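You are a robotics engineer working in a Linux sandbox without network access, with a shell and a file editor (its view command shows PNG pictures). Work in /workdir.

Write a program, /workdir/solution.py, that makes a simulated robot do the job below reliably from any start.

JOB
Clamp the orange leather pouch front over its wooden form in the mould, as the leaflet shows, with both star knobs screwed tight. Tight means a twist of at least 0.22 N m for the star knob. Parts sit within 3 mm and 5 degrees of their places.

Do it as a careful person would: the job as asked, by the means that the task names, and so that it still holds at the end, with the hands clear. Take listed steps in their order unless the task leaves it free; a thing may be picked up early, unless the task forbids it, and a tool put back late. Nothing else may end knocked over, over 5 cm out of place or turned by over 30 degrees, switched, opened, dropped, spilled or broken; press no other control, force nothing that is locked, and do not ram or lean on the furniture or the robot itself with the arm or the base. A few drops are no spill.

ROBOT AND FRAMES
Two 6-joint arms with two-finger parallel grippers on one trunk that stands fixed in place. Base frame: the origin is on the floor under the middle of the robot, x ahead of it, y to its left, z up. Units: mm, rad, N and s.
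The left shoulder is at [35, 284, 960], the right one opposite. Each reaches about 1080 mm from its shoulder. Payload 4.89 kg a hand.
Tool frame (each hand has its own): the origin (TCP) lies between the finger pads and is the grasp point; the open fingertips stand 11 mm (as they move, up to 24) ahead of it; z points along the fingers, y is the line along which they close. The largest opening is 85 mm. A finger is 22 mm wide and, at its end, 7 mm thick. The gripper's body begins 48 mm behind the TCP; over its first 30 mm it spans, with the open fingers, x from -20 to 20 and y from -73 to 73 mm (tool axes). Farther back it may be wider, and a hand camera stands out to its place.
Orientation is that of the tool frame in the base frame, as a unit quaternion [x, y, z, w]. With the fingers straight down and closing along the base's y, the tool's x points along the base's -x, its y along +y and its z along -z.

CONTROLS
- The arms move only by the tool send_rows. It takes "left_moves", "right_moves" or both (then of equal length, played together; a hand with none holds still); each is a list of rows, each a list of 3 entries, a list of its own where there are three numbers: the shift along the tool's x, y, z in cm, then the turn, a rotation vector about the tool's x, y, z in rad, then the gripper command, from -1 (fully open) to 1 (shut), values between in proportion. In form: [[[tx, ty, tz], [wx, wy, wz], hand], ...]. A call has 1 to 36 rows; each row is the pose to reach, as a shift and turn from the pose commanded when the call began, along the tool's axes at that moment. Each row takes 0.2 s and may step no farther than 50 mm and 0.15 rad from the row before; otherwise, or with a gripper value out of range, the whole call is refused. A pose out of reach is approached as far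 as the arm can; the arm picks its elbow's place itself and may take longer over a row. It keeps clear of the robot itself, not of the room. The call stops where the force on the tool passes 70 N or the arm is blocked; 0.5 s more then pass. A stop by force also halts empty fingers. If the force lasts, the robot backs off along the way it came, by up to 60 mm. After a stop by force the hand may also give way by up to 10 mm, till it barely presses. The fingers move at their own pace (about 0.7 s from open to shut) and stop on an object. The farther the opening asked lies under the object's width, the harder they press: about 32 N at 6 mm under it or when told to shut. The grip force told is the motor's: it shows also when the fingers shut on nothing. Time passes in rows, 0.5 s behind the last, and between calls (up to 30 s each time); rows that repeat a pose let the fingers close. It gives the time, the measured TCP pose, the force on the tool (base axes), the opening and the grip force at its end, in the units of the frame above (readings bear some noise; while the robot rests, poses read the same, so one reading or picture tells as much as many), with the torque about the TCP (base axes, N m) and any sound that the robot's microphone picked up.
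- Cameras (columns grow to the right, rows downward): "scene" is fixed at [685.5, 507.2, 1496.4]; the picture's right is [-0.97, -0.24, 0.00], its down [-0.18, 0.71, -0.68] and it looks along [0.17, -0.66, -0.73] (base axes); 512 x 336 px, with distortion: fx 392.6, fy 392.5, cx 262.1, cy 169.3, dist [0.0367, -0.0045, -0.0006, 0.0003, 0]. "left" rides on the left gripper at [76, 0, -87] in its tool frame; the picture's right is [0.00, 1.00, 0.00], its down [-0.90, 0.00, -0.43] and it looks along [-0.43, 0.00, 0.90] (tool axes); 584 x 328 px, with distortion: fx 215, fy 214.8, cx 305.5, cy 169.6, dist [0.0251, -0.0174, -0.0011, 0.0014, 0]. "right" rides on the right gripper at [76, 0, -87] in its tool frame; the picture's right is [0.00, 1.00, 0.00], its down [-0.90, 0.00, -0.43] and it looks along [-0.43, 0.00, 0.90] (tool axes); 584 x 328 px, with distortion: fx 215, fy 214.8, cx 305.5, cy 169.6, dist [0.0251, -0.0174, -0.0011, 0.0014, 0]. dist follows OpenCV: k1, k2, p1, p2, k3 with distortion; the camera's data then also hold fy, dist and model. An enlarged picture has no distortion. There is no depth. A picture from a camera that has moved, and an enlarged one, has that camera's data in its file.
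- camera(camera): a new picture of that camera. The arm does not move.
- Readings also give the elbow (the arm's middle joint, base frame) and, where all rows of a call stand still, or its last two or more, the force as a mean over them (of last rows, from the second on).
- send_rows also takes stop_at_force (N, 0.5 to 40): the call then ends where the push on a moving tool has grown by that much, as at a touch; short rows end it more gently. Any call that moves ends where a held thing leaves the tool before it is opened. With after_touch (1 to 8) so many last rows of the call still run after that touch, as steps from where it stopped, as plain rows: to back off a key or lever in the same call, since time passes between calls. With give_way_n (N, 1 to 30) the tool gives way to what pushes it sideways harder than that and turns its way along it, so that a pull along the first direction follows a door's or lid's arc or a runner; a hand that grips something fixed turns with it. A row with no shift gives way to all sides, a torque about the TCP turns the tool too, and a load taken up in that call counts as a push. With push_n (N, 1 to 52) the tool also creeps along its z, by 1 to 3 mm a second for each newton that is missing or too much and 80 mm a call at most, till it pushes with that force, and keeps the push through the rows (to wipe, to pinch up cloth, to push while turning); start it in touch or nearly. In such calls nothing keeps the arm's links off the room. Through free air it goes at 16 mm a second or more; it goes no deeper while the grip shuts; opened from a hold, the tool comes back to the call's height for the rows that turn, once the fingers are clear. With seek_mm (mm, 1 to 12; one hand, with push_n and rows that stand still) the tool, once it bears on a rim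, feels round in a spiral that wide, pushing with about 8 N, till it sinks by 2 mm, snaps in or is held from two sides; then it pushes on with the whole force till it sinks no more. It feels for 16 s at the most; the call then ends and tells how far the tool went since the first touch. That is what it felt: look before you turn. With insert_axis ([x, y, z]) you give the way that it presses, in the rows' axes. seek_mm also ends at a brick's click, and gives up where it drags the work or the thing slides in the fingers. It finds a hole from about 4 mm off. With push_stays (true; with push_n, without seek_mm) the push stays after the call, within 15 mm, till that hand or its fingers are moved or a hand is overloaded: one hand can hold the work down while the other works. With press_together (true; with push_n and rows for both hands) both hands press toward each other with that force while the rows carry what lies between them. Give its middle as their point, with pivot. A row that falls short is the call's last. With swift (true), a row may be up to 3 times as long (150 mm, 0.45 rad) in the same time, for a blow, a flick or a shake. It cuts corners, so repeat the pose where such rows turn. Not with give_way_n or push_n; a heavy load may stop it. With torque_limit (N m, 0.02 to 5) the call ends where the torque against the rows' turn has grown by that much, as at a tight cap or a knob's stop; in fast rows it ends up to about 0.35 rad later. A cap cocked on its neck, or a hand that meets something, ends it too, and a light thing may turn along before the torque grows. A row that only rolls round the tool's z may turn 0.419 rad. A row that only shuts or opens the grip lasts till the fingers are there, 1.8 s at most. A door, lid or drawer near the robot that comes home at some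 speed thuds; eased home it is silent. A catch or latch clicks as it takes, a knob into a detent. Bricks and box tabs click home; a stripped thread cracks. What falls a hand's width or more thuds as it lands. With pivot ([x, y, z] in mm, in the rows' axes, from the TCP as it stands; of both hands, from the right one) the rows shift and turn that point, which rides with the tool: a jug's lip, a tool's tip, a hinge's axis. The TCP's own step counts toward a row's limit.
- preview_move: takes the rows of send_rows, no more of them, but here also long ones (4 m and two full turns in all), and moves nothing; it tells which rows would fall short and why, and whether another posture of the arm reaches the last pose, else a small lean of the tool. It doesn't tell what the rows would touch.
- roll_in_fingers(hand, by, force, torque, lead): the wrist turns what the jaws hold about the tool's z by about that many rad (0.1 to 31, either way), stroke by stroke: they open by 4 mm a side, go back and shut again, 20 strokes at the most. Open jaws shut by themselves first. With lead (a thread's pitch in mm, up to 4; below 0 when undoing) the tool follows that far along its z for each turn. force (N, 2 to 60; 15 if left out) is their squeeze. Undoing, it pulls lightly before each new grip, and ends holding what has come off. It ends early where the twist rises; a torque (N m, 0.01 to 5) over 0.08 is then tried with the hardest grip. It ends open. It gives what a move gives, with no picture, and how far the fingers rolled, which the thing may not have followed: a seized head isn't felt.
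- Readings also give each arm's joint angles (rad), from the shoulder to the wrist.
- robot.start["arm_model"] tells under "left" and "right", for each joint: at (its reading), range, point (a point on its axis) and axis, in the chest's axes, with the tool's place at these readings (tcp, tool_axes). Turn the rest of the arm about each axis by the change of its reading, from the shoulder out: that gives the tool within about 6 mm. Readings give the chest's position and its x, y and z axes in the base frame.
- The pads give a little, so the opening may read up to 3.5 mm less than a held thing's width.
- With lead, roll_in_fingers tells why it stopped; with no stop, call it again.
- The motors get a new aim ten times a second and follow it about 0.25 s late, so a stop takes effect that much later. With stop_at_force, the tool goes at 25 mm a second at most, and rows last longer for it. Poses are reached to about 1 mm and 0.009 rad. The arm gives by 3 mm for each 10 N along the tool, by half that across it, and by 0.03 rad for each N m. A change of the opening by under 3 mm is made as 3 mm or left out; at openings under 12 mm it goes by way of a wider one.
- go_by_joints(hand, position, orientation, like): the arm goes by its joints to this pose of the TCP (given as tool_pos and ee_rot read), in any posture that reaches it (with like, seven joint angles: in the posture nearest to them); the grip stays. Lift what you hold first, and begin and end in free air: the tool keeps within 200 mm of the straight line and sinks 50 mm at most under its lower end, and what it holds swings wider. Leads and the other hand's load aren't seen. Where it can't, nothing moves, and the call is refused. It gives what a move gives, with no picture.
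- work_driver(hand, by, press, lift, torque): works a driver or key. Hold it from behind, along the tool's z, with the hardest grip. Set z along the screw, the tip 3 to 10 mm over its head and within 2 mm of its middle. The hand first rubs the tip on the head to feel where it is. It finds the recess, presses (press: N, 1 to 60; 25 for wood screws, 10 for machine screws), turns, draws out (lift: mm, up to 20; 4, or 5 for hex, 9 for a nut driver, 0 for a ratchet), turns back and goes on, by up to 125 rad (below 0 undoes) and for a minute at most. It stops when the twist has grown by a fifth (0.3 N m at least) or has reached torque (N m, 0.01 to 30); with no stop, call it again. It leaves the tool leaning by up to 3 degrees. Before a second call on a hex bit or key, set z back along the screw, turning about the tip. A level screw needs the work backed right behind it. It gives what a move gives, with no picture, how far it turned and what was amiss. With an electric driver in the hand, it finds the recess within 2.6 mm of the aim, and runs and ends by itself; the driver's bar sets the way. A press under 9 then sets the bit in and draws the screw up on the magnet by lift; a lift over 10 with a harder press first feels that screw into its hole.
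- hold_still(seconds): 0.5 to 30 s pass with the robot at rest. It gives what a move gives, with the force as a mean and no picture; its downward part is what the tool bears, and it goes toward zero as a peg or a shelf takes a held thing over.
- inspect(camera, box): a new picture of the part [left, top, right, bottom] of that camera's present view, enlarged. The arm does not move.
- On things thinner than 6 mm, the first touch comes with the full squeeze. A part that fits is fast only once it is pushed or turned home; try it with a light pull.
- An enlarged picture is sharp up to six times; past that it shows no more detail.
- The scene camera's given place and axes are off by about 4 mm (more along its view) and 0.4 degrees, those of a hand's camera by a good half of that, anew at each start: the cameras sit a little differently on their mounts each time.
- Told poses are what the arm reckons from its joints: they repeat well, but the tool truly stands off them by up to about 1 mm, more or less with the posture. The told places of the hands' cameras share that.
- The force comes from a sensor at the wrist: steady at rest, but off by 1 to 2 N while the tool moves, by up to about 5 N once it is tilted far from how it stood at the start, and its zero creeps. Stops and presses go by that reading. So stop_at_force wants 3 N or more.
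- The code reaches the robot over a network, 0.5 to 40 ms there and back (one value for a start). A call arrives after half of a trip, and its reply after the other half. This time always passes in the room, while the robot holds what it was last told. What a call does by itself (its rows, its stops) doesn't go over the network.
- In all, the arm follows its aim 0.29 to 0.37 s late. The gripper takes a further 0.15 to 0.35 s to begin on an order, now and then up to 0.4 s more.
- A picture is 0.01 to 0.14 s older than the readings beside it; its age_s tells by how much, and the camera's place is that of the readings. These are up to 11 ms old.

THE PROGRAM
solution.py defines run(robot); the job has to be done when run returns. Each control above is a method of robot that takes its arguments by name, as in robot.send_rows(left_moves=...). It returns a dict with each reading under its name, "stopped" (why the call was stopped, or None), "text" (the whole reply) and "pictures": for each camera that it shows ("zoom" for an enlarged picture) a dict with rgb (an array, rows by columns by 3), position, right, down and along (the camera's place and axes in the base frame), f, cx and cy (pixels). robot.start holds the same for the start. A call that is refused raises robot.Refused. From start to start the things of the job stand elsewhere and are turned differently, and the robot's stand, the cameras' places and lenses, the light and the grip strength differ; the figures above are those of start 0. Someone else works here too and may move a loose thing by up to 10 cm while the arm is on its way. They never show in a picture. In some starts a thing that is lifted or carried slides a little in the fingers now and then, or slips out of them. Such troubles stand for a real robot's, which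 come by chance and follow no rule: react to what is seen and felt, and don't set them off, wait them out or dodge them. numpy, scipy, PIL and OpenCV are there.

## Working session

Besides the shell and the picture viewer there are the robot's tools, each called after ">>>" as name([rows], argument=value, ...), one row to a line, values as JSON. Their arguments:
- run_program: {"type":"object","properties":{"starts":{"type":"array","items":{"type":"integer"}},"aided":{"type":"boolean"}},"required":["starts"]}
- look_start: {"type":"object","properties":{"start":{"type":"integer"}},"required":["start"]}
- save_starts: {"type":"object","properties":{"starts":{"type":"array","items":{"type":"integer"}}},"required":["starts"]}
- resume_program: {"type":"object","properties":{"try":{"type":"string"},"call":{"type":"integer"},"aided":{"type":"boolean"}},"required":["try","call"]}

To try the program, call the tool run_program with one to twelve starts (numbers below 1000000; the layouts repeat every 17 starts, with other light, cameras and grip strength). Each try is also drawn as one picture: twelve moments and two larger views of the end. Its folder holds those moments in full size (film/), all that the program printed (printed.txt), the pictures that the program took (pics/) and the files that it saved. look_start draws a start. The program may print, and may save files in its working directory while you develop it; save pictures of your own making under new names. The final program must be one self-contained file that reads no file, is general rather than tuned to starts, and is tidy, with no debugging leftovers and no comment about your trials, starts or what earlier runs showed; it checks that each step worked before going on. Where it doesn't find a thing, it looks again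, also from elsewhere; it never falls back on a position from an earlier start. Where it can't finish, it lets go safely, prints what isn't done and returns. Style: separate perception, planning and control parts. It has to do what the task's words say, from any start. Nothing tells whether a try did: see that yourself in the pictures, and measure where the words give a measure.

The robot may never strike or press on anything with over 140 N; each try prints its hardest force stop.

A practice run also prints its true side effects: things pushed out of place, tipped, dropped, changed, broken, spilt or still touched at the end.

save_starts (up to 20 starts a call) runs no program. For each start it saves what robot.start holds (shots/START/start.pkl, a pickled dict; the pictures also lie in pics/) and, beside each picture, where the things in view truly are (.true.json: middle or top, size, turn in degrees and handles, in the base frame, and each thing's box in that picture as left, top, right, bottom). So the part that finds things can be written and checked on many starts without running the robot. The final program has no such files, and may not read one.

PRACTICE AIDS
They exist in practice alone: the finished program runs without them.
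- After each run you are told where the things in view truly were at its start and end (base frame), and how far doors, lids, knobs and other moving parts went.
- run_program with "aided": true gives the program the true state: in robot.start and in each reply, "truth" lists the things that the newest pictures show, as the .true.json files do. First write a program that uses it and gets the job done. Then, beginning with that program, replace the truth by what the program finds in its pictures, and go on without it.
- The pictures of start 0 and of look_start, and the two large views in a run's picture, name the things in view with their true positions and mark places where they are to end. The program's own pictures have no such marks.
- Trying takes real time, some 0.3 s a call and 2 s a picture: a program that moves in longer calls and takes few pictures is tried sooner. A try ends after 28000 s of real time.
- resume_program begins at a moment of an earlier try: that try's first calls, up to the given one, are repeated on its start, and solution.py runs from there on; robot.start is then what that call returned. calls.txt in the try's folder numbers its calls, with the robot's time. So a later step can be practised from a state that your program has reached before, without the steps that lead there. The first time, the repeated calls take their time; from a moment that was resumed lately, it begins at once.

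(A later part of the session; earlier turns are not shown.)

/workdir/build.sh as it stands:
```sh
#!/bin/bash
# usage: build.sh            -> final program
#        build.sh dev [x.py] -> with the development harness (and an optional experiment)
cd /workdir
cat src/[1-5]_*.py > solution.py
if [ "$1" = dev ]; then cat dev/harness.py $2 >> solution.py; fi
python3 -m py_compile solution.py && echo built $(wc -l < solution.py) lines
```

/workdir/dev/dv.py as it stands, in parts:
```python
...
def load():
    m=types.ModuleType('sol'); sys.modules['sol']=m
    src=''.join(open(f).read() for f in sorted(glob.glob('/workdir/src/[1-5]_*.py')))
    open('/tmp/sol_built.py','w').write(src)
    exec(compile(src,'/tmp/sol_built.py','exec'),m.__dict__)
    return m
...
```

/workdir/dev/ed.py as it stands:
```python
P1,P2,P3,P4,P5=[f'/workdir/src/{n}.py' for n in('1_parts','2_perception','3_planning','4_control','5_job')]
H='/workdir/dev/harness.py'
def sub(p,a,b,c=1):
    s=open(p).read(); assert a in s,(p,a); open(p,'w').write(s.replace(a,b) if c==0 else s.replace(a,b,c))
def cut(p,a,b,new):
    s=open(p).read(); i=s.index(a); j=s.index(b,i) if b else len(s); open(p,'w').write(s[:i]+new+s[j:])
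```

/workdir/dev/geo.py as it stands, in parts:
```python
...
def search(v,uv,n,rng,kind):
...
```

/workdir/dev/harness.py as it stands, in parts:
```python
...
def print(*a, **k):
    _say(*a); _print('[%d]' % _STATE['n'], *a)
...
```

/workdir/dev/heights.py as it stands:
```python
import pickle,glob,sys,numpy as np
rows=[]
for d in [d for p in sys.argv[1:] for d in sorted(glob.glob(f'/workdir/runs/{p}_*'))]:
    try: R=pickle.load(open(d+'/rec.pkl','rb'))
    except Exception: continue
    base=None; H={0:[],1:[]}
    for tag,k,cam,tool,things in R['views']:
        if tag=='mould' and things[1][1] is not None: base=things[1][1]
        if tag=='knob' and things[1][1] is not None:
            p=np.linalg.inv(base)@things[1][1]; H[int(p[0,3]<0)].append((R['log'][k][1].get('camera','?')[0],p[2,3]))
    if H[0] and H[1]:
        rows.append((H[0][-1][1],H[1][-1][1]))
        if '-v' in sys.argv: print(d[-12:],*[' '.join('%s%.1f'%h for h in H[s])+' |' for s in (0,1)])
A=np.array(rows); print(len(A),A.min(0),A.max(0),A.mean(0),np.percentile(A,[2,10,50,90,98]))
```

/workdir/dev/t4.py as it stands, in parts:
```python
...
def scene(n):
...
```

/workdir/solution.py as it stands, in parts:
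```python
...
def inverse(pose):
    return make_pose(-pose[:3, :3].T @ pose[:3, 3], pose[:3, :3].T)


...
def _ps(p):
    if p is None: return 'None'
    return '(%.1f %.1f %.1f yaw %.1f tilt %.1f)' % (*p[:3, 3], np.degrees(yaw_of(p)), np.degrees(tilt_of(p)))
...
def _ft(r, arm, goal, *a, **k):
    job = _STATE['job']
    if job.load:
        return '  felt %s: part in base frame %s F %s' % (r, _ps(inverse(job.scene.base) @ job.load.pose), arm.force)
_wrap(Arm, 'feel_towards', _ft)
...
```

```bash
cd /workdir && python3 dev/heights.py 036 -v && python3 - <<'E'
import re,glob
for d in sorted(glob.glob('/workdir/runs/036_*')):
    out=[];last=None;ev=''
    for l in open(d+'/log.txt'):
        m=re.search(r'roll_in_fingers (\w+).*fingers rolled: ([-\d.]+)',l)
        if m: ev='R%s%s'%(m.group(2)[:5],'!' if 'torque asked' in l else '')
        m=re.search(r'twisted (\w+)',l)
        if m: ev='T'+m.group(1)[0]
        m=re.search(r'  knob \(([-\d.]+) ([-\d.]+) ([-\d.]+) yaw ([-\d.]+)',l)
        if m:
            y=float(m.group(4))
            if ev.startswith('T'): out.append('%s%.1f'%(ev,((last-y+30)%60-30)))
            elif ev: out.append(ev)
            else: out.append('|')
            last=y;ev=''
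    print(d[-8:],' '.join(out))
E
```

```text
036_start107 r41.5 r38.0 r35.2 l34.5 l32.7 l32.7 l32.8 l32.8 l32.7 | r41.3 r38.3 r35.2 r33.6 r35.1 r34.2 r33.7 r33.9 r33.8 |
036_start120 r40.8 r37.2 r35.2 r35.2 r33.3 r33.2 r33.2 r33.4 r33.2 | r40.8 r37.1 r35.8 r32.9 r33.7 r33.6 r33.3 r33.2 r33.2 r33.1 |
036_start121 r41.4 r38.7 r35.6 r35.5 r34.0 r33.9 r34.0 r34.0 | r41.0 r37.8 r35.0 r33.6 r34.4 r34.0 r33.7 r33.6 r33.7 |
036_start122 r40.2 r36.7 r35.0 r34.8 r32.4 r32.3 r32.2 r32.4 r32.1 | r40.2 r37.2 r34.7 r31.9 r32.6 r32.6 r32.7 r32.5 r32.7 r32.6 r32.8 |
036_start123 r41.3 r37.8 r34.8 l34.2 l33.0 l33.4 l33.3 | r41.4 r37.7 r34.7 r33.5 r34.3 r34.2 r33.6 r33.7 |
036_start124 r41.1 r37.3 r34.9 l34.4 l32.4 l32.6 l32.7 l32.7 l32.5 | r41.0 r37.4 r35.1 r33.3 r34.2 r33.8 r33.5 r33.4 r33.3 |
036_start125 r40.8 r37.4 r34.8 l34.8 l33.2 l33.1 l33.4 l33.2 l33.3 | r40.5 r37.4 r34.7 r32.9 r33.7 r33.5 r32.8 r32.9 |
036_start126 r41.0 r37.6 r34.7 r34.6 r33.6 r33.8 r33.5 | r41.1 r37.3 r35.1 r33.3 r33.7 r33.8 r33.4 r33.3 r33.2 r33.3 |
/036_start36 r40.6 r37.4 r34.8 r34.8 r32.7 r32.6 r32.6 r32.6 r32.6 | r40.2 r37.1 r35.7 r33.0 r32.1 r32.7 r32.9 r32.7 r32.7 r32.8 r32.8 |
/036_start53 r41.4 r37.8 r35.0 r34.9 r33.8 r33.4 r33.5 r33.3 r33.5 | r41.2 r37.7 r35.0 r33.4 r34.7 r34.1 r34.1 r33.7 r33.6 |
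/036_start78 r41.2 r38.0 r34.8 r35.2 r33.9 r33.7 r33.7 | r41.3 r38.1 r34.7 r33.8 r34.8 l34.0 l33.7 l33.4 l33.5 |
/036_start80 l41.5 l38.3 l35.3 l34.9 l33.8 l34.1 l34.1 l34.0 | r40.4 r37.2 r34.3 r32.9 r33.5 r33.3 r32.9 r32.8 |
12 [32.14036242 32.78567878] [34.04873849 33.83254139] [33.20253586 33.28469016] [32.3013476  32.62631773 33.29429164 33.79139789 34.02452991]
start107 | R18.67 R13.40 | R17.62 R14.43 R6.737! R-3.14 | R6.894! TT5.5 TT1.2 TT0.8 TT1.0 | R2.286! TT3.1 TT-0.1
start120 | R18.15 R10.73 | R19.02 R7.924 R11.76! R-3.14 | R9.774! TT8.8 TT0.7 TT1.6 TT0.8 | R2.286! TT3.9 TT8.8 TT0.0
start121 | R14.83 R15.70 | R17.80 R12.60 R8.412! R-3.14 | R7.575! TT3.6 TT-0.7 TT0.3 | R2.182! TT0.7 TT0.5
start122 | R17.97 R8.622 | R18.5 R11.24 R10.83! R-3.14 | R12.56 R0.0! TT5.8 TT5.4 TT0.3 | R0.89! TT12.4 TT11.6 TT0.9 TT0.6
start123 | R17.97 R15.56 | R18.67 R15.18 R4.608! R-3.14 | R4.59! TT1.8 TT0.2 | R2.827! TT0.0
start124 | R18.67 R13.26 | R17.80 R12.95 R8.046! R-3.14 | R6.964! TT6.4 TT2.9 TT0.7 TT0.6 | R2.286! TT5.7 TT0.0
start125 | R17.97 R11.86 | R18.85 R12.56 R7.557! R-3.14 | R9.268! TT4.2 TT0.8 TT0.8 TT1.4 | R2.985! TT0.0
start126 | R18.32 R13.40 | R18.5 R11.08 R9.093! R-3.14 | R6.44! TT1.9 TT-0.3 | R2.112! TT0.9 TT0.8 TT0.2
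_start36 | R17.97 R10.31 | R17.97 R8.971 R12.56 R1.065! R-3.14 | R10.96! TT6.0 TT0.8 TT5.6 TT0.6 | R0.733! TT21.0 TT1.0 TT0.4
_start53 | R17.97 R15.70 | R17.80 R15.44 R5.079! R-3.14 | R5.969! TT9.5 TT0.8 TT0.6 TT0.5 | R12.40 R0.0! TT0.1
_start78 | R18.15 R13.85 | R17.80 R14.83 R6.178! R-3.14 | R6.004! TT4.4 TT0.0 | R2.251! TT2.6 TT0.4
_start80 | R18.32 R15.88 | R17.10 R13.61 R7.365! R-3.14 | R3.805! TT2.8 TT-0.5 TT0.0 | R2.618! TT0.2
```

```bash
cd /workdir && ./build.sh && cp solution.py keep/solution_036.py && cp -r src keep/src_036 && cat src/2_perception.py
```

```text
built 1809 lines

# ======================================================================================
# Perception
# ======================================================================================

MAP_CELL = 2.5
WORK_AREA = (400.0, -700.0, 1150.0, 700.0)  # x and y, from and to, of what the arms can work on

# How far a pose may stray from its guess: along and about the part's x, y and z.
LYING_FLAT = (10, 10, 10, 0.002, 0.002, 0.2)
LYING_ANYHOW = (10, 10, 10, 0.2, 0.2, 0.2)
ON_KNOWN_LEVEL = (10, 10, 0.15, 0.002, 0.002, 0.3)
SLIDING = (10, 10, 0.001, 1e-5, 1e-5, 1e-5)
IN_FINGERS = (5, 4, 5, 0.06, 0.1, 0.15)
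ON_STUD = (3, 3, 5, 0.005, 0.005, 0.3)
CAMERA_MOUNT = (4, 4, 4, 0.003, 0.003, 0.005)


def camera_pose(picture):
    axes = np.column_stack([picture["right"], picture["down"], picture["along"]])
    return make_pose(picture["position"], Rotation.from_matrix(axes).as_matrix())


class View:
    """An undistorted picture of a hand camera, with where the camera and the tool stood."""

    def __init__(self, picture, camera, tool, opening):
        self.image = picture["rgb"].astype(np.float32)
        self.shape = self.image.shape[:2]
        self.focal = picture["f"]
        self.centre = np.array([picture["cx"], picture["cy"]]) - 0.5
        self.camera, self.tool = camera, tool
        self.eye = camera[:3, 3]
        self.gripper = self.mask([apply(tool, solid) for solid in finger_solids(opening)], margin=1.5)

    def project(self, points):
        local = (points - self.eye) @ self.camera[:3, :3]
        return self.centre + self.focal * local[..., :2] / np.maximum(local[..., 2:], 1.0)

    def scale_at(self, point):
        """Pixels to the mm at a point."""
        return self.focal / max((point - self.eye) @ self.camera[:3, 2], 1.0)

    def along_sight(self, pose, height, pivot):
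        """The pose lifted by height, its point pivot staying on its line of sight."""
        sight = apply(pose, pivot) - self.eye
        return shift(*(sight * height / sight[2])) @ pose

    def point_at(self, pixel, z):
        """The point at height z that a pixel shows."""
        sight = self.camera[:3, :3] @ np.r_[(pixel - self.centre) / self.focal, 1.0]
        return self.eye + sight * (z - self.eye[2]) / sight[2]

    def mask(self, solids, margin=0.0):
        """The pixels that convex solids cover, with a margin in mm."""
        mask = np.zeros(self.shape, np.uint8)
        for solid in solids:
            outline = cv2.convexHull(np.clip(self.project(solid), -4000, 4000).round().astype(np.int32))
            cv2.fillConvexPoly(mask, outline, 1)
            if margin:
                width = min(2 * margin * self.scale_at(solid.mean(0)), 60)
                cv2.polylines(mask, [outline], True, 1, max(1, round(width)))
        return mask.astype(bool)

    @cached_property
    def colours(self):
        """The material that each pixel shows. The green mat sets white balance and exposure."""
        logs = np.log(cv2.GaussianBlur(self.image, (0, 0), 0.8) + 4)
        red, blue, bright = logs[..., 0] - logs[..., 1], logs[..., 2] - logs[..., 1], logs[..., 1]
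        green = (red < -0.1) & (red + blue < -0.35) & (bright > 3.6) & ~self.gripper
        if green.mean() > 0.03:
            red = red - np.median(red[green]) - 0.37
            blue = blue - np.median(blue[green]) - 0.2
            bright = bright - np.percentile(bright[green], 60)
        else:
            bright = bright - math.log(90)
        return np.select(
            [self.gripper,
             (red < -0.15) & (red + blue < -0.3) & (bright > -1.1),
             red > 0.48,
             (red > 0.06) & (blue < np.interp(bright, (-0.3, 0.15), (-0.42, -0.2))),
             (red < 0.2) & (bright < -0.3),
             (np.abs(red) < 0.16) & (blue > -0.2)],
            [HIDDEN, MAT, LEATHER, WOOD, DARK, METAL], OTHER).astype(np.uint8)

    def colour_map(self, area, z, cell=MAP_CELL):
        """The materials seen on the level plane at height z; rows run along y, columns along x."""
        xs, ys = np.meshgrid(np.arange(area[0], area[2], cell), np.arange(area[1], area[3], cell))
        pixels = self.project(np.dstack([xs, ys, np.full_like(xs, z)])).astype(np.float32)
        return cv2.remap(self.colours, pixels, None, cv2.INTER_NEAREST, borderValue=HIDDEN)


def find_mat_height(left, right):
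    """The height at which two views agree best on what is mat and what is not."""
    def agreement(z):
        maps = [view.colour_map(WORK_AREA, z, cell=6.0) for view in (left, right)]
        seen = (maps[0] != HIDDEN) & (maps[1] != HIDDEN)
        a, b = ((colours == MAT) & seen for colours in maps)
        return (a & b).sum() / ((a | b).sum() + 50)

    lowest_eye = min(left.eye[2], right.eye[2])
    return max(np.arange(lowest_eye - 650, lowest_eye - 200, 4.0), key=agreement)


def bare_mat(views, z):
    """Map of the work area: where the mat lies bare in the views."""
    maps = np.array([view.colour_map(WORK_AREA, z) for view in views])
    bare = (maps == MAT).any(0) & ((maps == MAT) | (maps == HIDDEN)).all(0)
    count, patches, stats, _ = cv2.connectedComponentsWithStats(bare.astype(np.uint8), connectivity=4)
    areas = stats[1:, cv2.CC_STAT_AREA]
    return np.isin(patches, 1 + np.flatnonzero(areas > 0.2 * areas.max())) if count > 1 else bare


def mat_outline(bare):
    """Corners of the mat, or None where too little of it shows."""
    cells = np.argwhere(bare)[:, ::-1] * MAP_CELL + WORK_AREA[:2]
    return cv2.boxPoints(cv2.minAreaRect(cells.astype(np.float32))) if len(cells) > 4000 else None


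def far_edge(outline):
    """The middle and the outward heading of the mat's edge that is farthest from the robot."""
    middles = (outline + np.roll(outline, 1, axis=0)) / 2
    middle = middles[middles[:, 0].argmax()]
    outward = middle - outline.mean(0)
    return middle, math.atan2(outward[1], outward[0])


def footprint_filter(part, yaw):
    """A kernel that rewards the part's colour on its footprint and punishes it just outside."""
    half = math.ceil((np.linalg.norm(part.size[:2]) / 2 + 16) / MAP_CELL)
    inside = np.zeros((2 * half + 1,) * 2, np.uint8)
    for solid in placed(part, turn(z=yaw)):
        cv2.fillConvexPoly(inside, cv2.convexHull((solid[:, :2] / MAP_CELL + half).round().astype(np.int32)), 1)
    away = cv2.distanceTransform(1 - inside, cv2.DIST_L2, 3) * MAP_CELL
    border = np.where(away < 16, np.minimum(away, 8), 0)
    return (inside / inside.sum() - border / border.sum()).astype(np.float32)


def spot(view, part, z, outline, beyond, ignore=()):
    """Rough level poses of what looks like the part: on the mat, likeliest first, then up to beyond mm beside it.

    Which end is which stays open. z is the height that the part is taken to stand on, and
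    pixels of the colours in ignore count neither for nor against it.
    """
    area = (*(outline.min(0) - 150), *(outline.max(0) + 150))
    colours = view.colour_map(area, z + 0.6 * part.size[2])
    evidence = np.where(np.isin(colours, (HIDDEN, *ignore)), 0.3, colours == part.colour).astype(np.float32)
    yaws = np.arange(36 if part.symmetry == 1 else 1) * math.pi / 36
    scores = np.array([cv2.filter2D(evidence, -1, footprint_filter(part, yaw)) for yaw in yaws])
    best, on_mat, beside = scores.max(0), [], []
    for _ in range(12):
        row, column = np.unravel_index(best.argmax(), best.shape)
        if best[row, column] < 0.33:
            break
        x, y = area[0] + column * MAP_CELL, area[1] + row * MAP_CELL
        inside = cv2.pointPolygonTest(outline, (float(x), float(y)), True)
        if inside > -beyond:
            (on_mat if inside > -30 else beside).append(level(x, y, z, yaws[scores[:, row, column].argmax()]))
        cv2.circle(best, (int(column), int(row)), round(0.4 * part.size[0] / MAP_CELL) + 4, 0, -1)
    return on_mat + beside


def find_edges(view, colour, pixels, normals, printed, span):
    """How far along its normal an edge lies from each pixel, and how strong that edge is.

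    Edges that have the given colour on one of their sides are preferred.
    """
    step = 0.5 if span < 5 else 1.0
    arm = round(2 / step)
    count = math.ceil(span / step) + 1
    offsets = np.arange(-count - arm, count + arm + 1) * step
    line = pixels[:, None] + offsets[:, None] * normals[:, None]
    sideways = (normals[:, ::-1] * (1, -1))[:, None]
    profiles = sum(cv2.remap(view.image, (line + k * sideways).astype(np.float32), None, cv2.INTER_CUBIC,
                             borderMode=cv2.BORDER_REPLICATE) for k in (-1.2, 0, 1.2)) / 3

    def at(k):
        return profiles[:, arm + k:profiles.shape[1] - arm + k]

    rise = np.linalg.norm(at(arm) + at(arm // 2) - at(-arm) - at(-arm // 2), axis=2) / 2
    strengths = np.where(printed[:, None], 2 * (np.minimum(at(arm), at(-arm)) - at(0)).mean(2), rise)
    before, here, after = strengths[:, :-2], strengths[:, 1:-1], strengths[:, 2:]
    offsets = offsets[arm + 1:-arm - 1]
    own = cv2.remap(view.colours, line.astype(np.float32), None, cv2.INTER_NEAREST) == colour
    preference = np.where(own[:, 1:-2 * arm - 1] | own[:, 2 * arm + 1:-1], 1.0, 0.35)
    peaks = np.where((here >= before) & (here > after), np.maximum(here, 0), 0)
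    scores = np.sqrt(peaks) * preference * np.exp(-0.5 * (offsets / span) ** 2)
    pick = np.arange(len(pixels)), scores.argmax(1)
    bend = np.minimum(before[pick] - 2 * here[pick] + after[pick], -1e-6)
    return offsets[pick[1]] + step * np.clip((before[pick] - after[pick]) / (2 * bend), -1, 1), peaks[pick]


@dataclass
class Fit:
    pose: np.ndarray
    support: float  # share of the part's edges in view that the picture confirms
    in_view: float  # share of the part's edges that are in view


def edges_in_view(view, part, pose, hidden):
    """The part's edge points that the view can show, with their pixels and normals there."""
    seen = [rim.seen_from(apply(inverse(pose), view.eye)) for rim in part.rims]
    points, tangents = (np.vstack(arrays) for arrays in zip(*seen))
    printed = np.concatenate([np.full(len(p), rim.printed) for rim, (p, _) in zip(part.rims, seen)])
    pixels = view.project(apply(pose, points))
    along = unit(view.project(apply(pose, points + 0.1 * tangents)) - pixels)
    shown = ((pixels > 3) & (pixels < np.array(view.shape[::-1]) - 4)).all(1)
    shown[shown] = ~hidden[tuple(pixels[shown].round().astype(int).T[::-1])]
    return points[shown], pixels[shown], along[shown, ::-1] * (1, -1), printed[shown], shown.sum() / max(len(shown), 1)


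def fit_edges(view, part, guess, freedom, hidden, span=6.0):
    """Move the part from its guessed pose until its edges lie on those of the picture.

    Edges are sought up to span mm away at first, then ever nearer.
    """
    pose, weak = guess, 10.0
    scale = view.scale_at(apply(guess, part.middle))
    stiffness = 1 / np.square(freedom)
    for reach in [s for s in (9, 9, 6, 6, 4, 2.5, 1.5, 1, 0.7) if s <= span]:
        reach = max(reach * scale, 1.5)
        points, pixels, normals, printed, _ = edges_in_view(view, part, pose, hidden)
        if len(points) < 12:
            return Fit(pose, 0.0, 0.0)
        offsets, strengths = find_edges(view, part.colour, pixels, normals, printed, reach)
        local = apply(inverse(view.camera) @ pose, points)
        pull = np.c_[normals, -(normals * local[:, :2]).sum(1) / local[:, 2]] * view.focal / local[:, 2:]
        pull = pull @ view.camera[:3, :3].T @ pose[:3, :3]
        slopes = np.c_[pull, np.cross(points, pull)]
        strayed = inverse(guess) @ pose
        strayed = np.r_[strayed[:3, 3], rotation_of(strayed)]
        change, tolerance = np.zeros(6), max(reach / 4, 0.5)
        for width in (3 * tolerance, 1.5 * tolerance, tolerance, tolerance):
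            weights = (strengths > weak) / (1 + ((offsets - slopes @ change) / width) ** 2) ** 2
            weighted = slopes.T * weights / (2 * tolerance) ** 2
            change = np.linalg.solve(weighted @ slopes + np.diag(stiffness), weighted @ offsets - stiffness * strayed)
        pose = pose @ shift(*change[:3]) @ turn(*change[3:])
    points, pixels, normals, printed, in_view = edges_in_view(view, part, pose, hidden)
    if len(points) < 12:
        return Fit(pose, 0.0, 0.0)
    tolerance = max(0.5 * scale, 1.0)
    offsets, strengths = find_edges(view, part.colour, pixels, normals, printed, 1.5 * tolerance)
    return Fit(pose, float(np.mean((np.abs(offsets) < tolerance) & (strengths > weak))), in_view)


def best_fit(view, part, guesses, freedom, hidden, span=6.0, enough=2.0):
    """The best supported fit from several guesses; the first that is good enough ends the search."""
    best = Fit(np.eye(4), -1.0, 0.0)
    for guess in guesses:
        fit = fit_edges(view, part, guess, freedom, hidden, span)
        if fit.support > best.support:
            best = fit
        if best.support >= enough:
            break
    return best


def colour_share(view, part, pose, hidden):
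    """How much of the part's outline in the picture has the part's colour."""
    covered = view.mask(placed(part, pose)) & ~hidden
    return float((view.colours[covered] == part.colour).mean()) if covered.any() else 0.0


def is_convincing(view, part, fit, hidden, support=0.7):
    """Whether edges and colour bear a fit out; better edges than asked for make up for some colour."""
    spare = fit.support - support
    return spare >= 0 and fit.in_view >= 0.25 and colour_share(view, part, fit.pose, hidden) > 0.45 - 0.7 * spare


def turned_variants(part, pose):
    """The poses that a rough sighting cannot tell apart."""
    if part.symmetry == 1:
        return [pose, pose @ HALF_TURN]
    return [pose @ turn(z=k * math.tau / part.symmetry / 3) for k in range(3)]


def slab_guesses(view, part, guess, mat_z):
    """Poses to try for a flat part near guess: lying level, and propped up on something."""
    variants = turned_variants(part, guess)
    lifts = [mat_z + height - guess[2, 3] for height in (0, 10, BASE_TOP, KNOB_SEAT, STUD_TOP)]
    leans = [turn(), *(turn(x=a) for a in (0.25, -0.25)), *(turn(y=a) for a in (0.2, -0.2))]
    return variants, [view.along_sight(pose, lift, part.middle) @ lean
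                      for lean in leans for lift in lifts for pose in variants]


def dark_patch(view, point):
    """The middle pixel of the dark patch that shows most near a point, or None."""
    near = view.mask([point + block((-12, 12), (-12, 12), (0,))])
    kernel = np.ones((2 * round(view.scale_at(point)) + 1,) * 2, np.uint8)
    dark = cv2.morphologyEx((view.colours == DARK).astype(np.uint8), cv2.MORPH_OPEN, kernel)
    _, patches = cv2.connectedComponents(dark)
    counts = np.bincount(patches[near], minlength=2)[1:]
    if counts.max() <= 0.15 * near.sum():
        return None
    moments = cv2.moments(cv2.convexHull(cv2.findNonZero((patches == 1 + counts.argmax()).astype(np.uint8))))
    return np.array([moments["m10"], moments["m01"]]) / max(moments["m00"], 1.0)


def knob_guesses(view, guess, mat_z):
    """Poses to try for a knob near guess: upright on a known level, and anyhow."""
    pixel = dark_patch(view, apply(guess, (0, 0, KNOB_HEAD)))
    if pixel is None:
        return [], []

    def at_patch(pose, floor):
        head = apply(resting(KNOB, pose, floor), (0, 0, KNOB_HEAD))
        return shift(*view.point_at(pixel, head[2])) @ pose @ shift(z=-KNOB_HEAD)

    on_mat = guess[2, 3] < mat_z + 8 or is_toppled(KNOB, guess)
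    upright = turned_variants(KNOB, turn(z=yaw_of(guess)))
    standing = [] if on_mat else turned_variants(KNOB, levelled(guess))
    standing += [at_patch(pose, mat_z) for pose in upright]
    if on_mat:
        standing += [shift(*guess[:2, 3], mat_z) @ pose for pose in upright]
    rests = [*upright, *(pose @ POINTING_DOWN for pose in upright),
             *(turn(z=k * math.pi / 6) @ turn(y=tilt) @ turn(z=spin)
               for tilt in (0.92, math.pi / 2, 0.35) for k in range(12) for spin in (0, math.pi / 6))]
    anyhow = [at_patch(pose, mat_z + floor) for floor in (0, KNOB_SEAT) for pose in rests]
    return standing, turned_variants(KNOB, guess) + anyhow


def measure_lying(view, part, guess, mat_z, support=0.7):
    """The pose of a part that lies near guess, level, propped up on something or toppled; else None."""
    hidden = view.gripper
    if part is KNOB:
        (level_guesses, others), freedom, sure = knob_guesses(view, guess, mat_z), ON_KNOWN_LEVEL, 0.88
    else:
        (level_guesses, others), freedom, sure = slab_guesses(view, part, guess, mat_z), LYING_FLAT, 0.8
    fit = max((best_fit(view, part, level_guesses, freedom, hidden, span, enough=0.97) for span in (9, 4)),
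              key=lambda fit: fit.support)
    if fit.support < sure:
        other = best_fit(view, part, others, LYING_ANYHOW, hidden, span=9, enough=sure + 0.07)
        if other.support > fit.support + 0.05:
            fit = best_fit(view, part, turned_variants(part, other.pose), LYING_ANYHOW, hidden)
    elif part is not KNOB:
        fit = fit_edges(view, part, fit.pose, LYING_ANYHOW, hidden, span=1.5)
    pose = levelled(fit.pose) if tilt_of(fit.pose) < 0.025 else fit.pose
    height = height_range(part, pose)[0] - mat_z
    if not is_convincing(view, part, fit, hidden, support) or not -MAT_THICKNESS - 8 < height < 90:
        return None
    # A small thing's distance is uncertain; a toppled knob that seems to be near the mat lies on it.
    return view.along_sight(pose, -height, part.middle) if is_toppled(part, pose) and abs(height) < 7 else pose


def is_still_there(view, part, pose):
    """Whether a part that was seen to lie level at this pose still does."""
    fit = fit_edges(view, part, pose, ON_KNOWN_LEVEL, view.gripper, span=2.5)
    return distance(fit.pose, pose) < 2.5 and is_convincing(view, part, fit, view.gripper)


def measure_stud(view, guess, covers):
    """The pose of the stud that stands within a few mm of guess, in a mounted frame; else None."""
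    hidden = view.gripper | view.mask(covers, margin=0.7)
    guesses = [guess @ shift(x, y) for x, y in itertools.product((0, 2.5, -2.5), repeat=2)]
    fit = best_fit(view, STUD, guesses, SLIDING, hidden, span=2.5, enough=0.97)
    top = view.mask([apply(fit.pose, extruded(circle_outline(0, 6), [(0, STUD_TOP)]))])
    if fit.support > 0.75 and fit.in_view > 0.6 and top.any() and (view.colours[top] != WOOD).mean() > 0.7:
        return fit.pose
    return None


def measure_held(view, part, expected):
    """The pose in the tool frame of the part in the fingers, which may have slid or turned; else None."""
    pads = shift(z=14)
    spun = [expected] if part is not KNOB else turned_variants(KNOB, expected)

    def slid(alongs, downs, pitches):
        return [view.tool @ shift(x, 0, z) @ pads @ turn(y=pitch) @ inverse(pads) @ pose
                for pitch, x, z, pose in itertools.product(pitches, alongs, downs, spun)]

    fit = best_fit(view, part, slid((0, 5, -5), (0, 4, 8, 12), (0,)), IN_FINGERS, view.gripper, span=4, enough=0.96)
    if fit.support < 0.85:
        guesses = [fit.pose, *slid((0, 7, -7, 15, -15), (0, 6, 12), (0, 0.15, -0.15, 0.35, -0.35))]
        fit = best_fit(view, part, guesses, IN_FINGERS, view.gripper, span=4, enough=0.9)
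    if not is_convincing(view, part, fit, view.gripper, 0.65):
        return None
    return nearest_alike(part, inverse(view.tool) @ fit.pose, expected)


def measure_turned_knob(view, expected):
    """The pose in the tool frame of a knob between the fingers that has been turned on its stud; else None."""
    guesses = [view.tool @ pose @ shift(z=-sunk) for sunk in (1.5, 5) for pose in turned_variants(KNOB, expected)]
    fit = best_fit(view, KNOB, guesses, ON_STUD, view.gripper, span=4, enough=0.97)
    return inverse(view.tool) @ fit.pose if is_convincing(view, KNOB, fit, view.gripper, 0.6) else None


def measure_mount(view):
    """Where the camera truly sits in the tool frame, from the open finger pads; else None."""
    offsets = sorted(itertools.product((0, 3, -3, 6, -6), repeat=3), key=np.linalg.norm)[:60]
    nothing = np.zeros(view.shape, bool)
    fit = best_fit(view, OPEN_PADS, [view.tool @ shift(*offset) for offset in offsets], CAMERA_MOUNT, nothing,
                   span=2.5, enough=0.95)
    return inverse(fit.pose) @ view.camera if fit.support > 0.75 else None
```

```bash
cd /workdir && cat src/3_planning.py; python3 -m pyflakes solution.py 2>&1 | head; python3 - <<'E'
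import ast,re,collections
s=open('/workdir/solution.py').read()
t=ast.parse(s)
names=collections.Counter(re.findall(r'[A-Za-z_]\w*',s))
defs=set()
for n in ast.walk(t):
    if isinstance(n,(ast.FunctionDef,ast.ClassDef)): defs.add(n.name)
    if isinstance(n,ast.Name) and isinstance(n.ctx,ast.Store): defs.add(n.id)
    if isinstance(n,ast.Attribute) and isinstance(n.ctx,ast.Store): defs.add(n.attr)
    if isinstance(n,ast.arg): defs.add(n.arg)
    if isinstance(n,ast.alias): defs.add(n.asname or n.name)
print('once only:',[d for d in defs if names[d]<2])
E
grep -n "self.force\|self.torque\|\.force\b\|\.torque\b" solution.py
```

```text
# ======================================================================================
# Planning
# ======================================================================================

JAW_MARGIN = 14.0  # how much wider than a part the jaws open round it
OTHER_SIDE = {"left": "right", "right": "left"}

# Places of the left hand: x, y, z, heading and lean.
VANTAGES = ((630, 200, 1130, 0.0, -0.2), (760, 300, 1060, 0.0, 0.1), (700, 170, 1080, -1.2, 0.0),
            (520, 260, 1100, 0.0, 0.1))
PARKING = (470, 430, 1020, 0.0, 0.0)

# How far an arm is stretched (1 is straight), its last joint's angle, and the two ends of its wrist link.
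Posture = namedtuple("Posture", "stretch roll wrist")


def station(side, x, y, z, heading, lean):
    """A tool pose that is given for the left hand, mirrored for the right one."""
    sign = 1 if side == "left" else -1
    return level(x, sign * y, z, sign * heading) @ POINTING_DOWN @ turn(y=lean)


class Reach:
    """Closed-form reach of one arm, in the posture that it starts in."""

    MAX_STRETCH = 0.994
    ROLL_MARGIN = 0.12

    def __init__(self, side, model, chest, tool):
        self.other_hand = station(OTHER_SIDE[side], *PARKING)[:2, 3]
        points, axes = apply(chest, model["point"]), np.array(model["axis"]) @ chest[:3, :3].T
        normal, fingers = axes[1], tool[:3, 2]
        self.shoulder = np.r_[points[0, :2], points[1, 2]]
        self.length = sum(np.linalg.norm(np.cross(points[b] - points[a], normal)) for a, b in ((1, 3), (3, 4)))
        self.side_offset = (points[5] - points[0]) @ normal
        self.hand_length = (tool[:3, 3] - points[5]) @ fingers
        self.wrist_offset = (tool[:3, 3] - points[4]) @ unit(np.cross(normal, fingers))
        self.roll_sign = np.sign(axes[6] @ fingers)
        self.roll_limit = min(np.abs(model["range"][6])) - self.ROLL_MARGIN
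        self.roll_zero = 0.0
        self.roll_zero = model["at"][6] - self.posture(tool).roll

    def posture(self, tool):
        wrist = tool[:3, 3] - self.hand_length * tool[:3, 2] - self.shoulder
        bearing = math.atan2(wrist[1], wrist[0]) + math.acos(np.clip(self.side_offset / math.hypot(*wrist[:2]), -1, 1))
        normal = np.array([math.cos(bearing), math.sin(bearing), 0.0])
        link = unit(np.cross(normal, tool[:3, 2]))
        forearm_end = wrist - self.side_offset * normal - self.wrist_offset * link
        roll = self.roll_sign * math.atan2(-link @ tool[:3, 1], link @ tool[:3, 0])
        return Posture(np.linalg.norm(forearm_end) / self.length, wrap(roll + self.roll_zero),
                       self.shoulder + [wrist, forearm_end + self.side_offset * normal])

    def allows(self, tool):
        """Whether the arm can take this pose with its wrist clear of the table and of the other, parked hand."""
        stretch, roll, wrist = self.posture(tool)
        return (stretch < self.MAX_STRETCH and abs(roll) < self.roll_limit and wrist[:, 2].min() > tool[2, 3] + 105
                and np.linalg.norm(wrist[:, :2] - self.other_hand, axis=1).min() > 270)

    def room_to_roll(self, tool):
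        """How far the last joint lets the tool turn on about its z."""
        return self.roll_limit - self.roll_sign * self.posture(tool).roll

    def nearest(self, tool):
        """The pose, drawn towards the shoulder and rolled as far as needed to be within reach."""
        inward = np.r_[unit(self.shoulder[:2] - tool[:2, 3]), 0.0]
        for _ in range(100):
            stretch, roll, _ = self.posture(tool)
            if stretch >= self.MAX_STRETCH:
                tool = shift(*(4 * inward)) @ tool
            elif abs(roll) >= self.roll_limit:
                tool = tool @ turn(z=-0.05 * self.roll_sign * np.sign(roll))
            else:
                break
        return tool

    def path(self, start, goal):
        """The straight way to goal, as a function of the share gone, and the angle turned on it.

        The hand rolls the way round that its last joint has room for.
        """
        step = inverse(start) @ goal
        tip_axis = np.cross((0, 0, 1), step[:3, 2])
        tip = unit(tip_axis) * math.atan2(np.linalg.norm(tip_axis), step[2, 2])
        roll = yaw_of(inverse(turn(*tip)) @ step)
        joint_roll = self.roll_sign * (self.posture(goal).roll - self.posture(start).roll)
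        roll += math.tau * round((joint_roll - roll) / math.tau)

        def pose_at(share):
            return start @ shift(*(share * step[:3, 3])) @ turn(*(share * tip)) @ turn(z=share * roll)

        return pose_at, math.hypot(np.linalg.norm(tip), roll)


@dataclass(eq=False)
class Grip:
    pose: np.ndarray  # of the tool in the part's frame
    width: float
    cost: float
    fits_mould: bool = False  # whether it can put the part into its seat
    rest: np.ndarray = field(default_factory=shift)  # the part's pose as it is put down, over a level place


def grasp_pose(part, x, y, heading, lean):
    """The tool's pose in the part's frame; it leans about the line along which the jaws close."""
    tips = shift(x, y, part.tip_height + 11 * abs(math.sin(lean)))
    return tips @ turn(z=heading) @ POINTING_DOWN @ turn(y=lean) @ shift(z=-tip_reach(part.grip_width))


def knob_grasp(pose, tool):
    """The tool's pose for turning a knob that stands at pose, with the heading that the tool has."""
    return pose @ grasp_pose(KNOB, 0, 0, yaw_of(tool @ inverse(POINTING_DOWN)) - yaw_of(pose), 0.0)


@cache
def top_grips(part):
    """Grips of a part from above. Upright ones in its middle are cheapest."""
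    if part is KNOB:
        headings = [(k * math.pi / 6, 0.2 * (k % 2)) for k in range(12)]
    else:
        headings = [(0.0, 0.0), (math.pi, 0.0)]
    return [Grip(grasp_pose(part, x, y, heading, lean), part.grip_width, place_cost + heading_cost + 5 * abs(lean),
                 fits_mould=lean == 0 or part in (FORM, POUCH))
            for x, y, place_cost in part.grip_places for heading, heading_cost in headings
            for lean in (0.0, 0.2, -0.2, 0.4, -0.4)]


@cache
def end_grips():
    """Grips of the frame's end bars, for when a finger has no room beside the pouch."""
    return [Grip(grasp_pose(FRAME, x, 0, heading, lean), width, 3 + 5 * abs(lean))
            for x, width in ((-80, 50), (79, 52)) for heading in (math.pi / 2, -math.pi / 2) for lean in (0, 0.2, -0.2)]


@cache
def head_grips():
    """Grips of a knob's head while it lies on its side: slanting ones stand it up, square ones only move it."""
    tips = shift(z=-6) @ POINTING_DOWN @ shift(z=-tip_reach(KNOB.grip_width))
    grips = []
    for k, flip in itertools.product(range(12), (shift(), HALF_TURN)):
        spin = turn(z=k * math.pi / 6)
        on_side = resting(KNOB, turn(y=-math.pi / 2) @ inverse(spin), 0.0)
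        grips += [Grip(spin @ shift(z=KNOB_HEAD) @ turn(y=slant) @ tips @ flip, KNOB.grip_width, cost, rest=rest)
                  for slant, cost, rest in ((0.55, 0, shift()), (0.78, 0, shift()), (1.02, 0, shift()),
                                            (math.pi / 2, 3, on_side))]
    return grips


@cache
def boss_grips():
    """Slanting grips of a knob's boss, which lay it on its side when it stands on its head."""
    return [Grip(spin @ shift(-6, 0, 11) @ turn(y=slant) @ shift(11, 0, -tip_reach(BOSS_WIDTH)) @ flip, BOSS_WIDTH, 0.0,
                 rest=resting(KNOB, turn(y=math.pi / 2) @ inverse(spin), 0.0))
            for spin in (turn(z=k * math.pi / 3) for k in range(6))
            for slant in (0.55, 0.7) for flip in (shift(), HALF_TURN)]


def grips_for(part, pose):
    """The grips of a part that lies so, and how often it has to be put down before it is upright."""
    if not is_toppled(part, pose):
        return top_grips(part) + (end_grips() if part is FRAME else []), 0
    return (head_grips(), 1) if tilt_of(pose) < 2.3 else (boss_grips(), 2)


@cache
def hand_points(opening):
    """Points all over the hand, in the tool frame."""
    points = np.vstack([(solid[:, None] + solid[None]).reshape(-1, 3) / 2 for solid in hand_solids(opening)])
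    return np.unique(points, axis=0)


def hand_clearance(tool, opening, obstacles, floor):
    """How near the hand comes to the floor and to the obstacles, (part, pose) pairs, on its way down."""
    points = apply(tool, hand_points(opening))
    clearance = min(points[:, 2].min() - floor + 4, 10.0)
    points = np.vstack([points + (0, 0, height) for height in (0, 12, 24, 36)])
    for part, pose in obstacles:
        local = apply(inverse(pose), points)
        local = local[(np.abs(local - part.middle) < part.size / 2 + 10).all(1)]
        if len(local):
            clearance = min(clearance, *((local @ f[:, :3].T + f[:, 3]).max(1).min() for f in part.faces))
    return clearance


@dataclass
class Transfer:
    side: str
    grip: Grip
    goal: np.ndarray
    cost: float
    into_mould: bool = False


class Planner:
    """Chooses hands, grips and resting places, given what lies where and which grips have been tried."""

    MAX_LEAN = 1.1
    MAX_ROLL_OF_JAWS = 0.85
    COLLISION_COST = 10.0

    def __init__(self, reaches, obstacles, bare, mat_z, carry_z, tried):
        self.reaches, self.obstacles, self.bare = reaches, obstacles, bare
        self.mat_z, self.carry_z, self.tried = mat_z, carry_z, tried

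    def reach_cost(self, side, pose, grip):
        """The cost of holding a part at pose and at carrying height over it; infinite if that can't be done."""
        reach, tool = self.reaches[side], pose @ grip.pose
        if -tool[2, 2] < math.cos(self.MAX_LEAN) or abs(tool[2, 1]) > math.sin(self.MAX_ROLL_OF_JAWS):
            return math.inf
        over = raised(tool, max(self.carry_z - pose[2, 3], 0.0))
        if not (reach.allows(tool) and reach.allows(over)):
            return math.inf
        return 60 * max(reach.posture(over).stretch - 0.98, 0.0) + 3 * abs(tool[2, 1])

    def crowding(self, pose, grip):
        clearance = hand_clearance(pose @ grip.pose, grip.width + JAW_MARGIN, self.obstacles, self.mat_z)
        return 0.5 * max(5 - clearance, 0.0) + self.COLLISION_COST * (clearance < 0)

    def transfers(self, pose, places, grips):
        """The ways for one hand to bring a part from pose to one of the places, cheapest first."""
        options = []
        for side, grip in itertools.product(self.reaches, grips):
            pick_cost = self.reach_cost(side, pose, grip)
            if pick_cost == math.inf:
                continue
            pick_cost += grip.cost + self.crowding(pose, grip) + 0.35 * self.tried[side, grip]
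            for goal in (place @ grip.rest for place in places):
                cost = pick_cost + self.reach_cost(side, goal, grip)
                if cost < math.inf:
                    rolls = [self.reaches[side].posture(end @ grip.pose).roll for end in (pose, goal)]
                    rolling = 0.25 * abs(rolls[1] - rolls[0]) + 0.04 * (abs(rolls[0]) + abs(rolls[1]))
                    options.append(Transfer(side, grip, goal, cost + rolling))
        return sorted(options, key=lambda option: option.cost)

    def free_places(self, part):
        """Level poses at which the part and the fingers round it fit on the bare mat."""
        bare = self.bare.astype(np.uint8)
        for obstacle in self.obstacles:
            cv2.fillConvexPoly(bare, ((footprint(*obstacle) - WORK_AREA[:2]) / MAP_CELL).round().astype(np.int32), 0)
        room = cv2.distanceTransform(bare, cv2.DIST_L2, 5) * MAP_CELL
        radius = max(part.size[1] / 2 + 10, part.grip_width / 2 + 26)
        spine = np.linspace(-1, 1, 7)[:, None] * (part.size[0] / 2 - 0.35 * part.size[1], 0, 0)
        cells = np.argwhere(room[::6, ::6] > radius)[:, ::-1] * 6 * MAP_CELL + WORK_AREA[:2]
        places = []
        for (x, y), k in itertools.product(cells, range(8)):
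            pose = level(x, y, self.mat_z, k * math.pi / 4)
            columns, rows = ((apply(pose, spine)[:, :2] - WORK_AREA[:2]) / MAP_CELL).round().astype(int).T
            if room[rows.clip(0, room.shape[0] - 1), columns.clip(0, room.shape[1] - 1)].min() > radius:
                places.append(pose)
        return places

    def relays(self, part, pose, seat):
        """Some of the best transfers to free places on the mat, on the way to the seat and handy for both arms."""
        def remoteness(place):
            detour = flat_distance(place, pose) + flat_distance(place, seat)
            return 0.3 * detour + max(np.linalg.norm(place[:3, 3] - r.shoulder) for r in self.reaches.values())

        places = sorted(self.free_places(part), key=remoteness)
        spread = np.unique((np.linspace(0, 1, 60) ** 2 * len(places)).astype(int))[:-1]
        best = {}
        for option in self.transfers(pose, [places[k] for k in spread], grips_for(part, pose)[0]):
            best.setdefault(option.goal.tobytes(), option)
        for option in best.values():
            option.cost += self.crowding(option.goal, option.grip) + 0.004 * remoteness(option.goal)
        return sorted(best.values(), key=lambda option: option.cost)

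    def route(self, part, pose, seats, stops):
        """The first transfer of the best way to a seat with so many stops on the mat, or None.

        Its cost is that of the whole way.
        """
        grips, turnings = grips_for(part, pose)
        if stops < turnings:
            return None
        if stops == 0:
            direct = self.transfers(pose, seats, [grip for grip in grips if grip.fits_mould])
            return replace(direct[0], into_mould=True) if direct else None
        ways = (replace(first, cost=first.cost + onward.cost)
                for first in self.relays(part, pose, seats[0])[:40 // stops ** 2]
                if (onward := self.route(part, first.goal, seats, stops - 1)))
        return min(itertools.islice(ways, 12 // stops ** 2), key=lambda way: way.cost, default=None)

    def next_transfer(self, part, pose, seats, least_stops):
        """What brings the part to one of the seats, or nearer to that; None if nothing does."""
        least_stops = max(least_stops, grips_for(part, pose)[1])
        ways = [self.route(part, pose, seats, least_stops)]
        if ways[0] is None or ways[0].cost > self.COLLISION_COST:
            ways.append(self.route(part, pose, seats, least_stops + 1))
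        return min(filter(None, ways), key=lambda way: way.cost, default=None)
python3.13: No module named pyflakes
once only: []
1144:        self.force = np.array(reply[f"{side}_ft_force"])
1145:        self.torque = np.array(reply[f"{side}_wrist_torque"])
```

```bash
cd /workdir/dev && python3 - <<'E'
from ed import *
sub(P4,'''        self.force = np.array(reply[f"{side}_ft_force"])
        self.torque = np.array(reply[f"{side}_wrist_torque"])
''','')
sub(H,"'  felt %s: part in base frame %s F %s' % (r, _ps(inverse(job.scene.base) @ job.load.pose), arm.force)","'  felt %s: part in base frame %s' % (r, _ps(inverse(job.scene.base) @ job.load.pose))")
E
cd .. && ./build.sh && awk 'length>120' solution.py; grep -n "open(\|pickle\|truth\|harness" solution.py; cp solution.py keep/solution_037.py; cp -r src keep/src_037; grep -n "#" solution.py | grep -v "# ====\|# ----" | cut -c1-170
```

```text
built 1807 lines
21:# Geometry
96:# Shapes of the parts and of the gripper
97:#
98:# A part's own frame lies in the middle of its underside, with x towards its round end.
238:    rims: list              # the edges that the cameras measure
239:    solids: list            # corner points of the convex pieces that it is made of
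240:    symmetry: int = 1       # how many times it looks the same in a full turn
242:    tip_height: float = 0.0  # of the fingertips over its underside while it is held
243:    grip_places: list = field(default_factory=list)  # (x, y, cost) of the middle of the fingers
430:# Perception
434:WORK_AREA = (400.0, -700.0, 1150.0, 700.0)  # x and y, from and to, of what the arms can work on
436:# How far a pose may stray from its guess: along and about the part's x, y and z.
623:    support: float  # share of the part's edges in view that the picture confirms
624:    in_view: float  # share of the part's edges that are in view
768:    # A small thing's distance is uncertain; a toppled knob that seems to be near the mat lies on it.
824:# Planning
827:JAW_MARGIN = 14.0  # how much wider than a part the jaws open round it
830:# Places of the left hand: x, y, z, heading and lean.
835:# How far an arm is stretched (1 is straight), its last joint's angle, and the two ends of its wrist link.
918:    pose: np.ndarray  # of the tool in the part's frame
921:    fits_mould: bool = False  # whether it can put the part into its seat
922:    rest: np.ndarray = field(default_factory=shift)  # the part's pose as it is put down, over a level place
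1113:# Control
1172:            # Rows count from the robot's own aim, which readings show only through the joints' scatter.
1258:# What lies where
1262:TRAVEL_HEIGHT = 115.0  # of the TCP over the mat while the hand is empty
1263:CARRY_MARGIN = 16.0    # how far a carried part passes over the highest thing on the mat
1277:        self.loose = []    # things that lie about
1278:        self.mounted = []  # parts that sit in the mould, from the bottom up
1279:        self.knobs = {}    # for each stud with a knob on it, the knob's pose on the base
1350:# The job
1353:HOVER_HEIGHT = 54.0    # of a part's underside over the mat before it goes into the mould
1354:THREAD_HEIGHT = 39.5   # of a knob's underside over the mat: below this it is on the thread,
1355:CLAMP_HEIGHT = 36.5    # below this it can bear on the frame,
1356:SNUG_HEIGHT = 35.0     # and here it is just short of pressing on it
1357:TIGHTENING_TORQUE, PROOF_TORQUE, UNDOING_TORQUE = 0.35, 0.45, 0.6  # N m; 0.22 counts as tight
1358:LIGHT_SQUEEZE, FIRM_SQUEEZE = 15.0, 40.0  # N
1369:    held: np.ndarray    # its pose in the tool frame
1370:    origin: np.ndarray  # where it lay
1385:        self.tried = Counter()  # how often each way of handling a part has been tried in the present step
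1386:        # One knob tightened alone would rock the frame up at its other end, so they go down by turns.
1642:            # The inner finger has no room beside the pouch, so the frame slides down its studs by itself.
```

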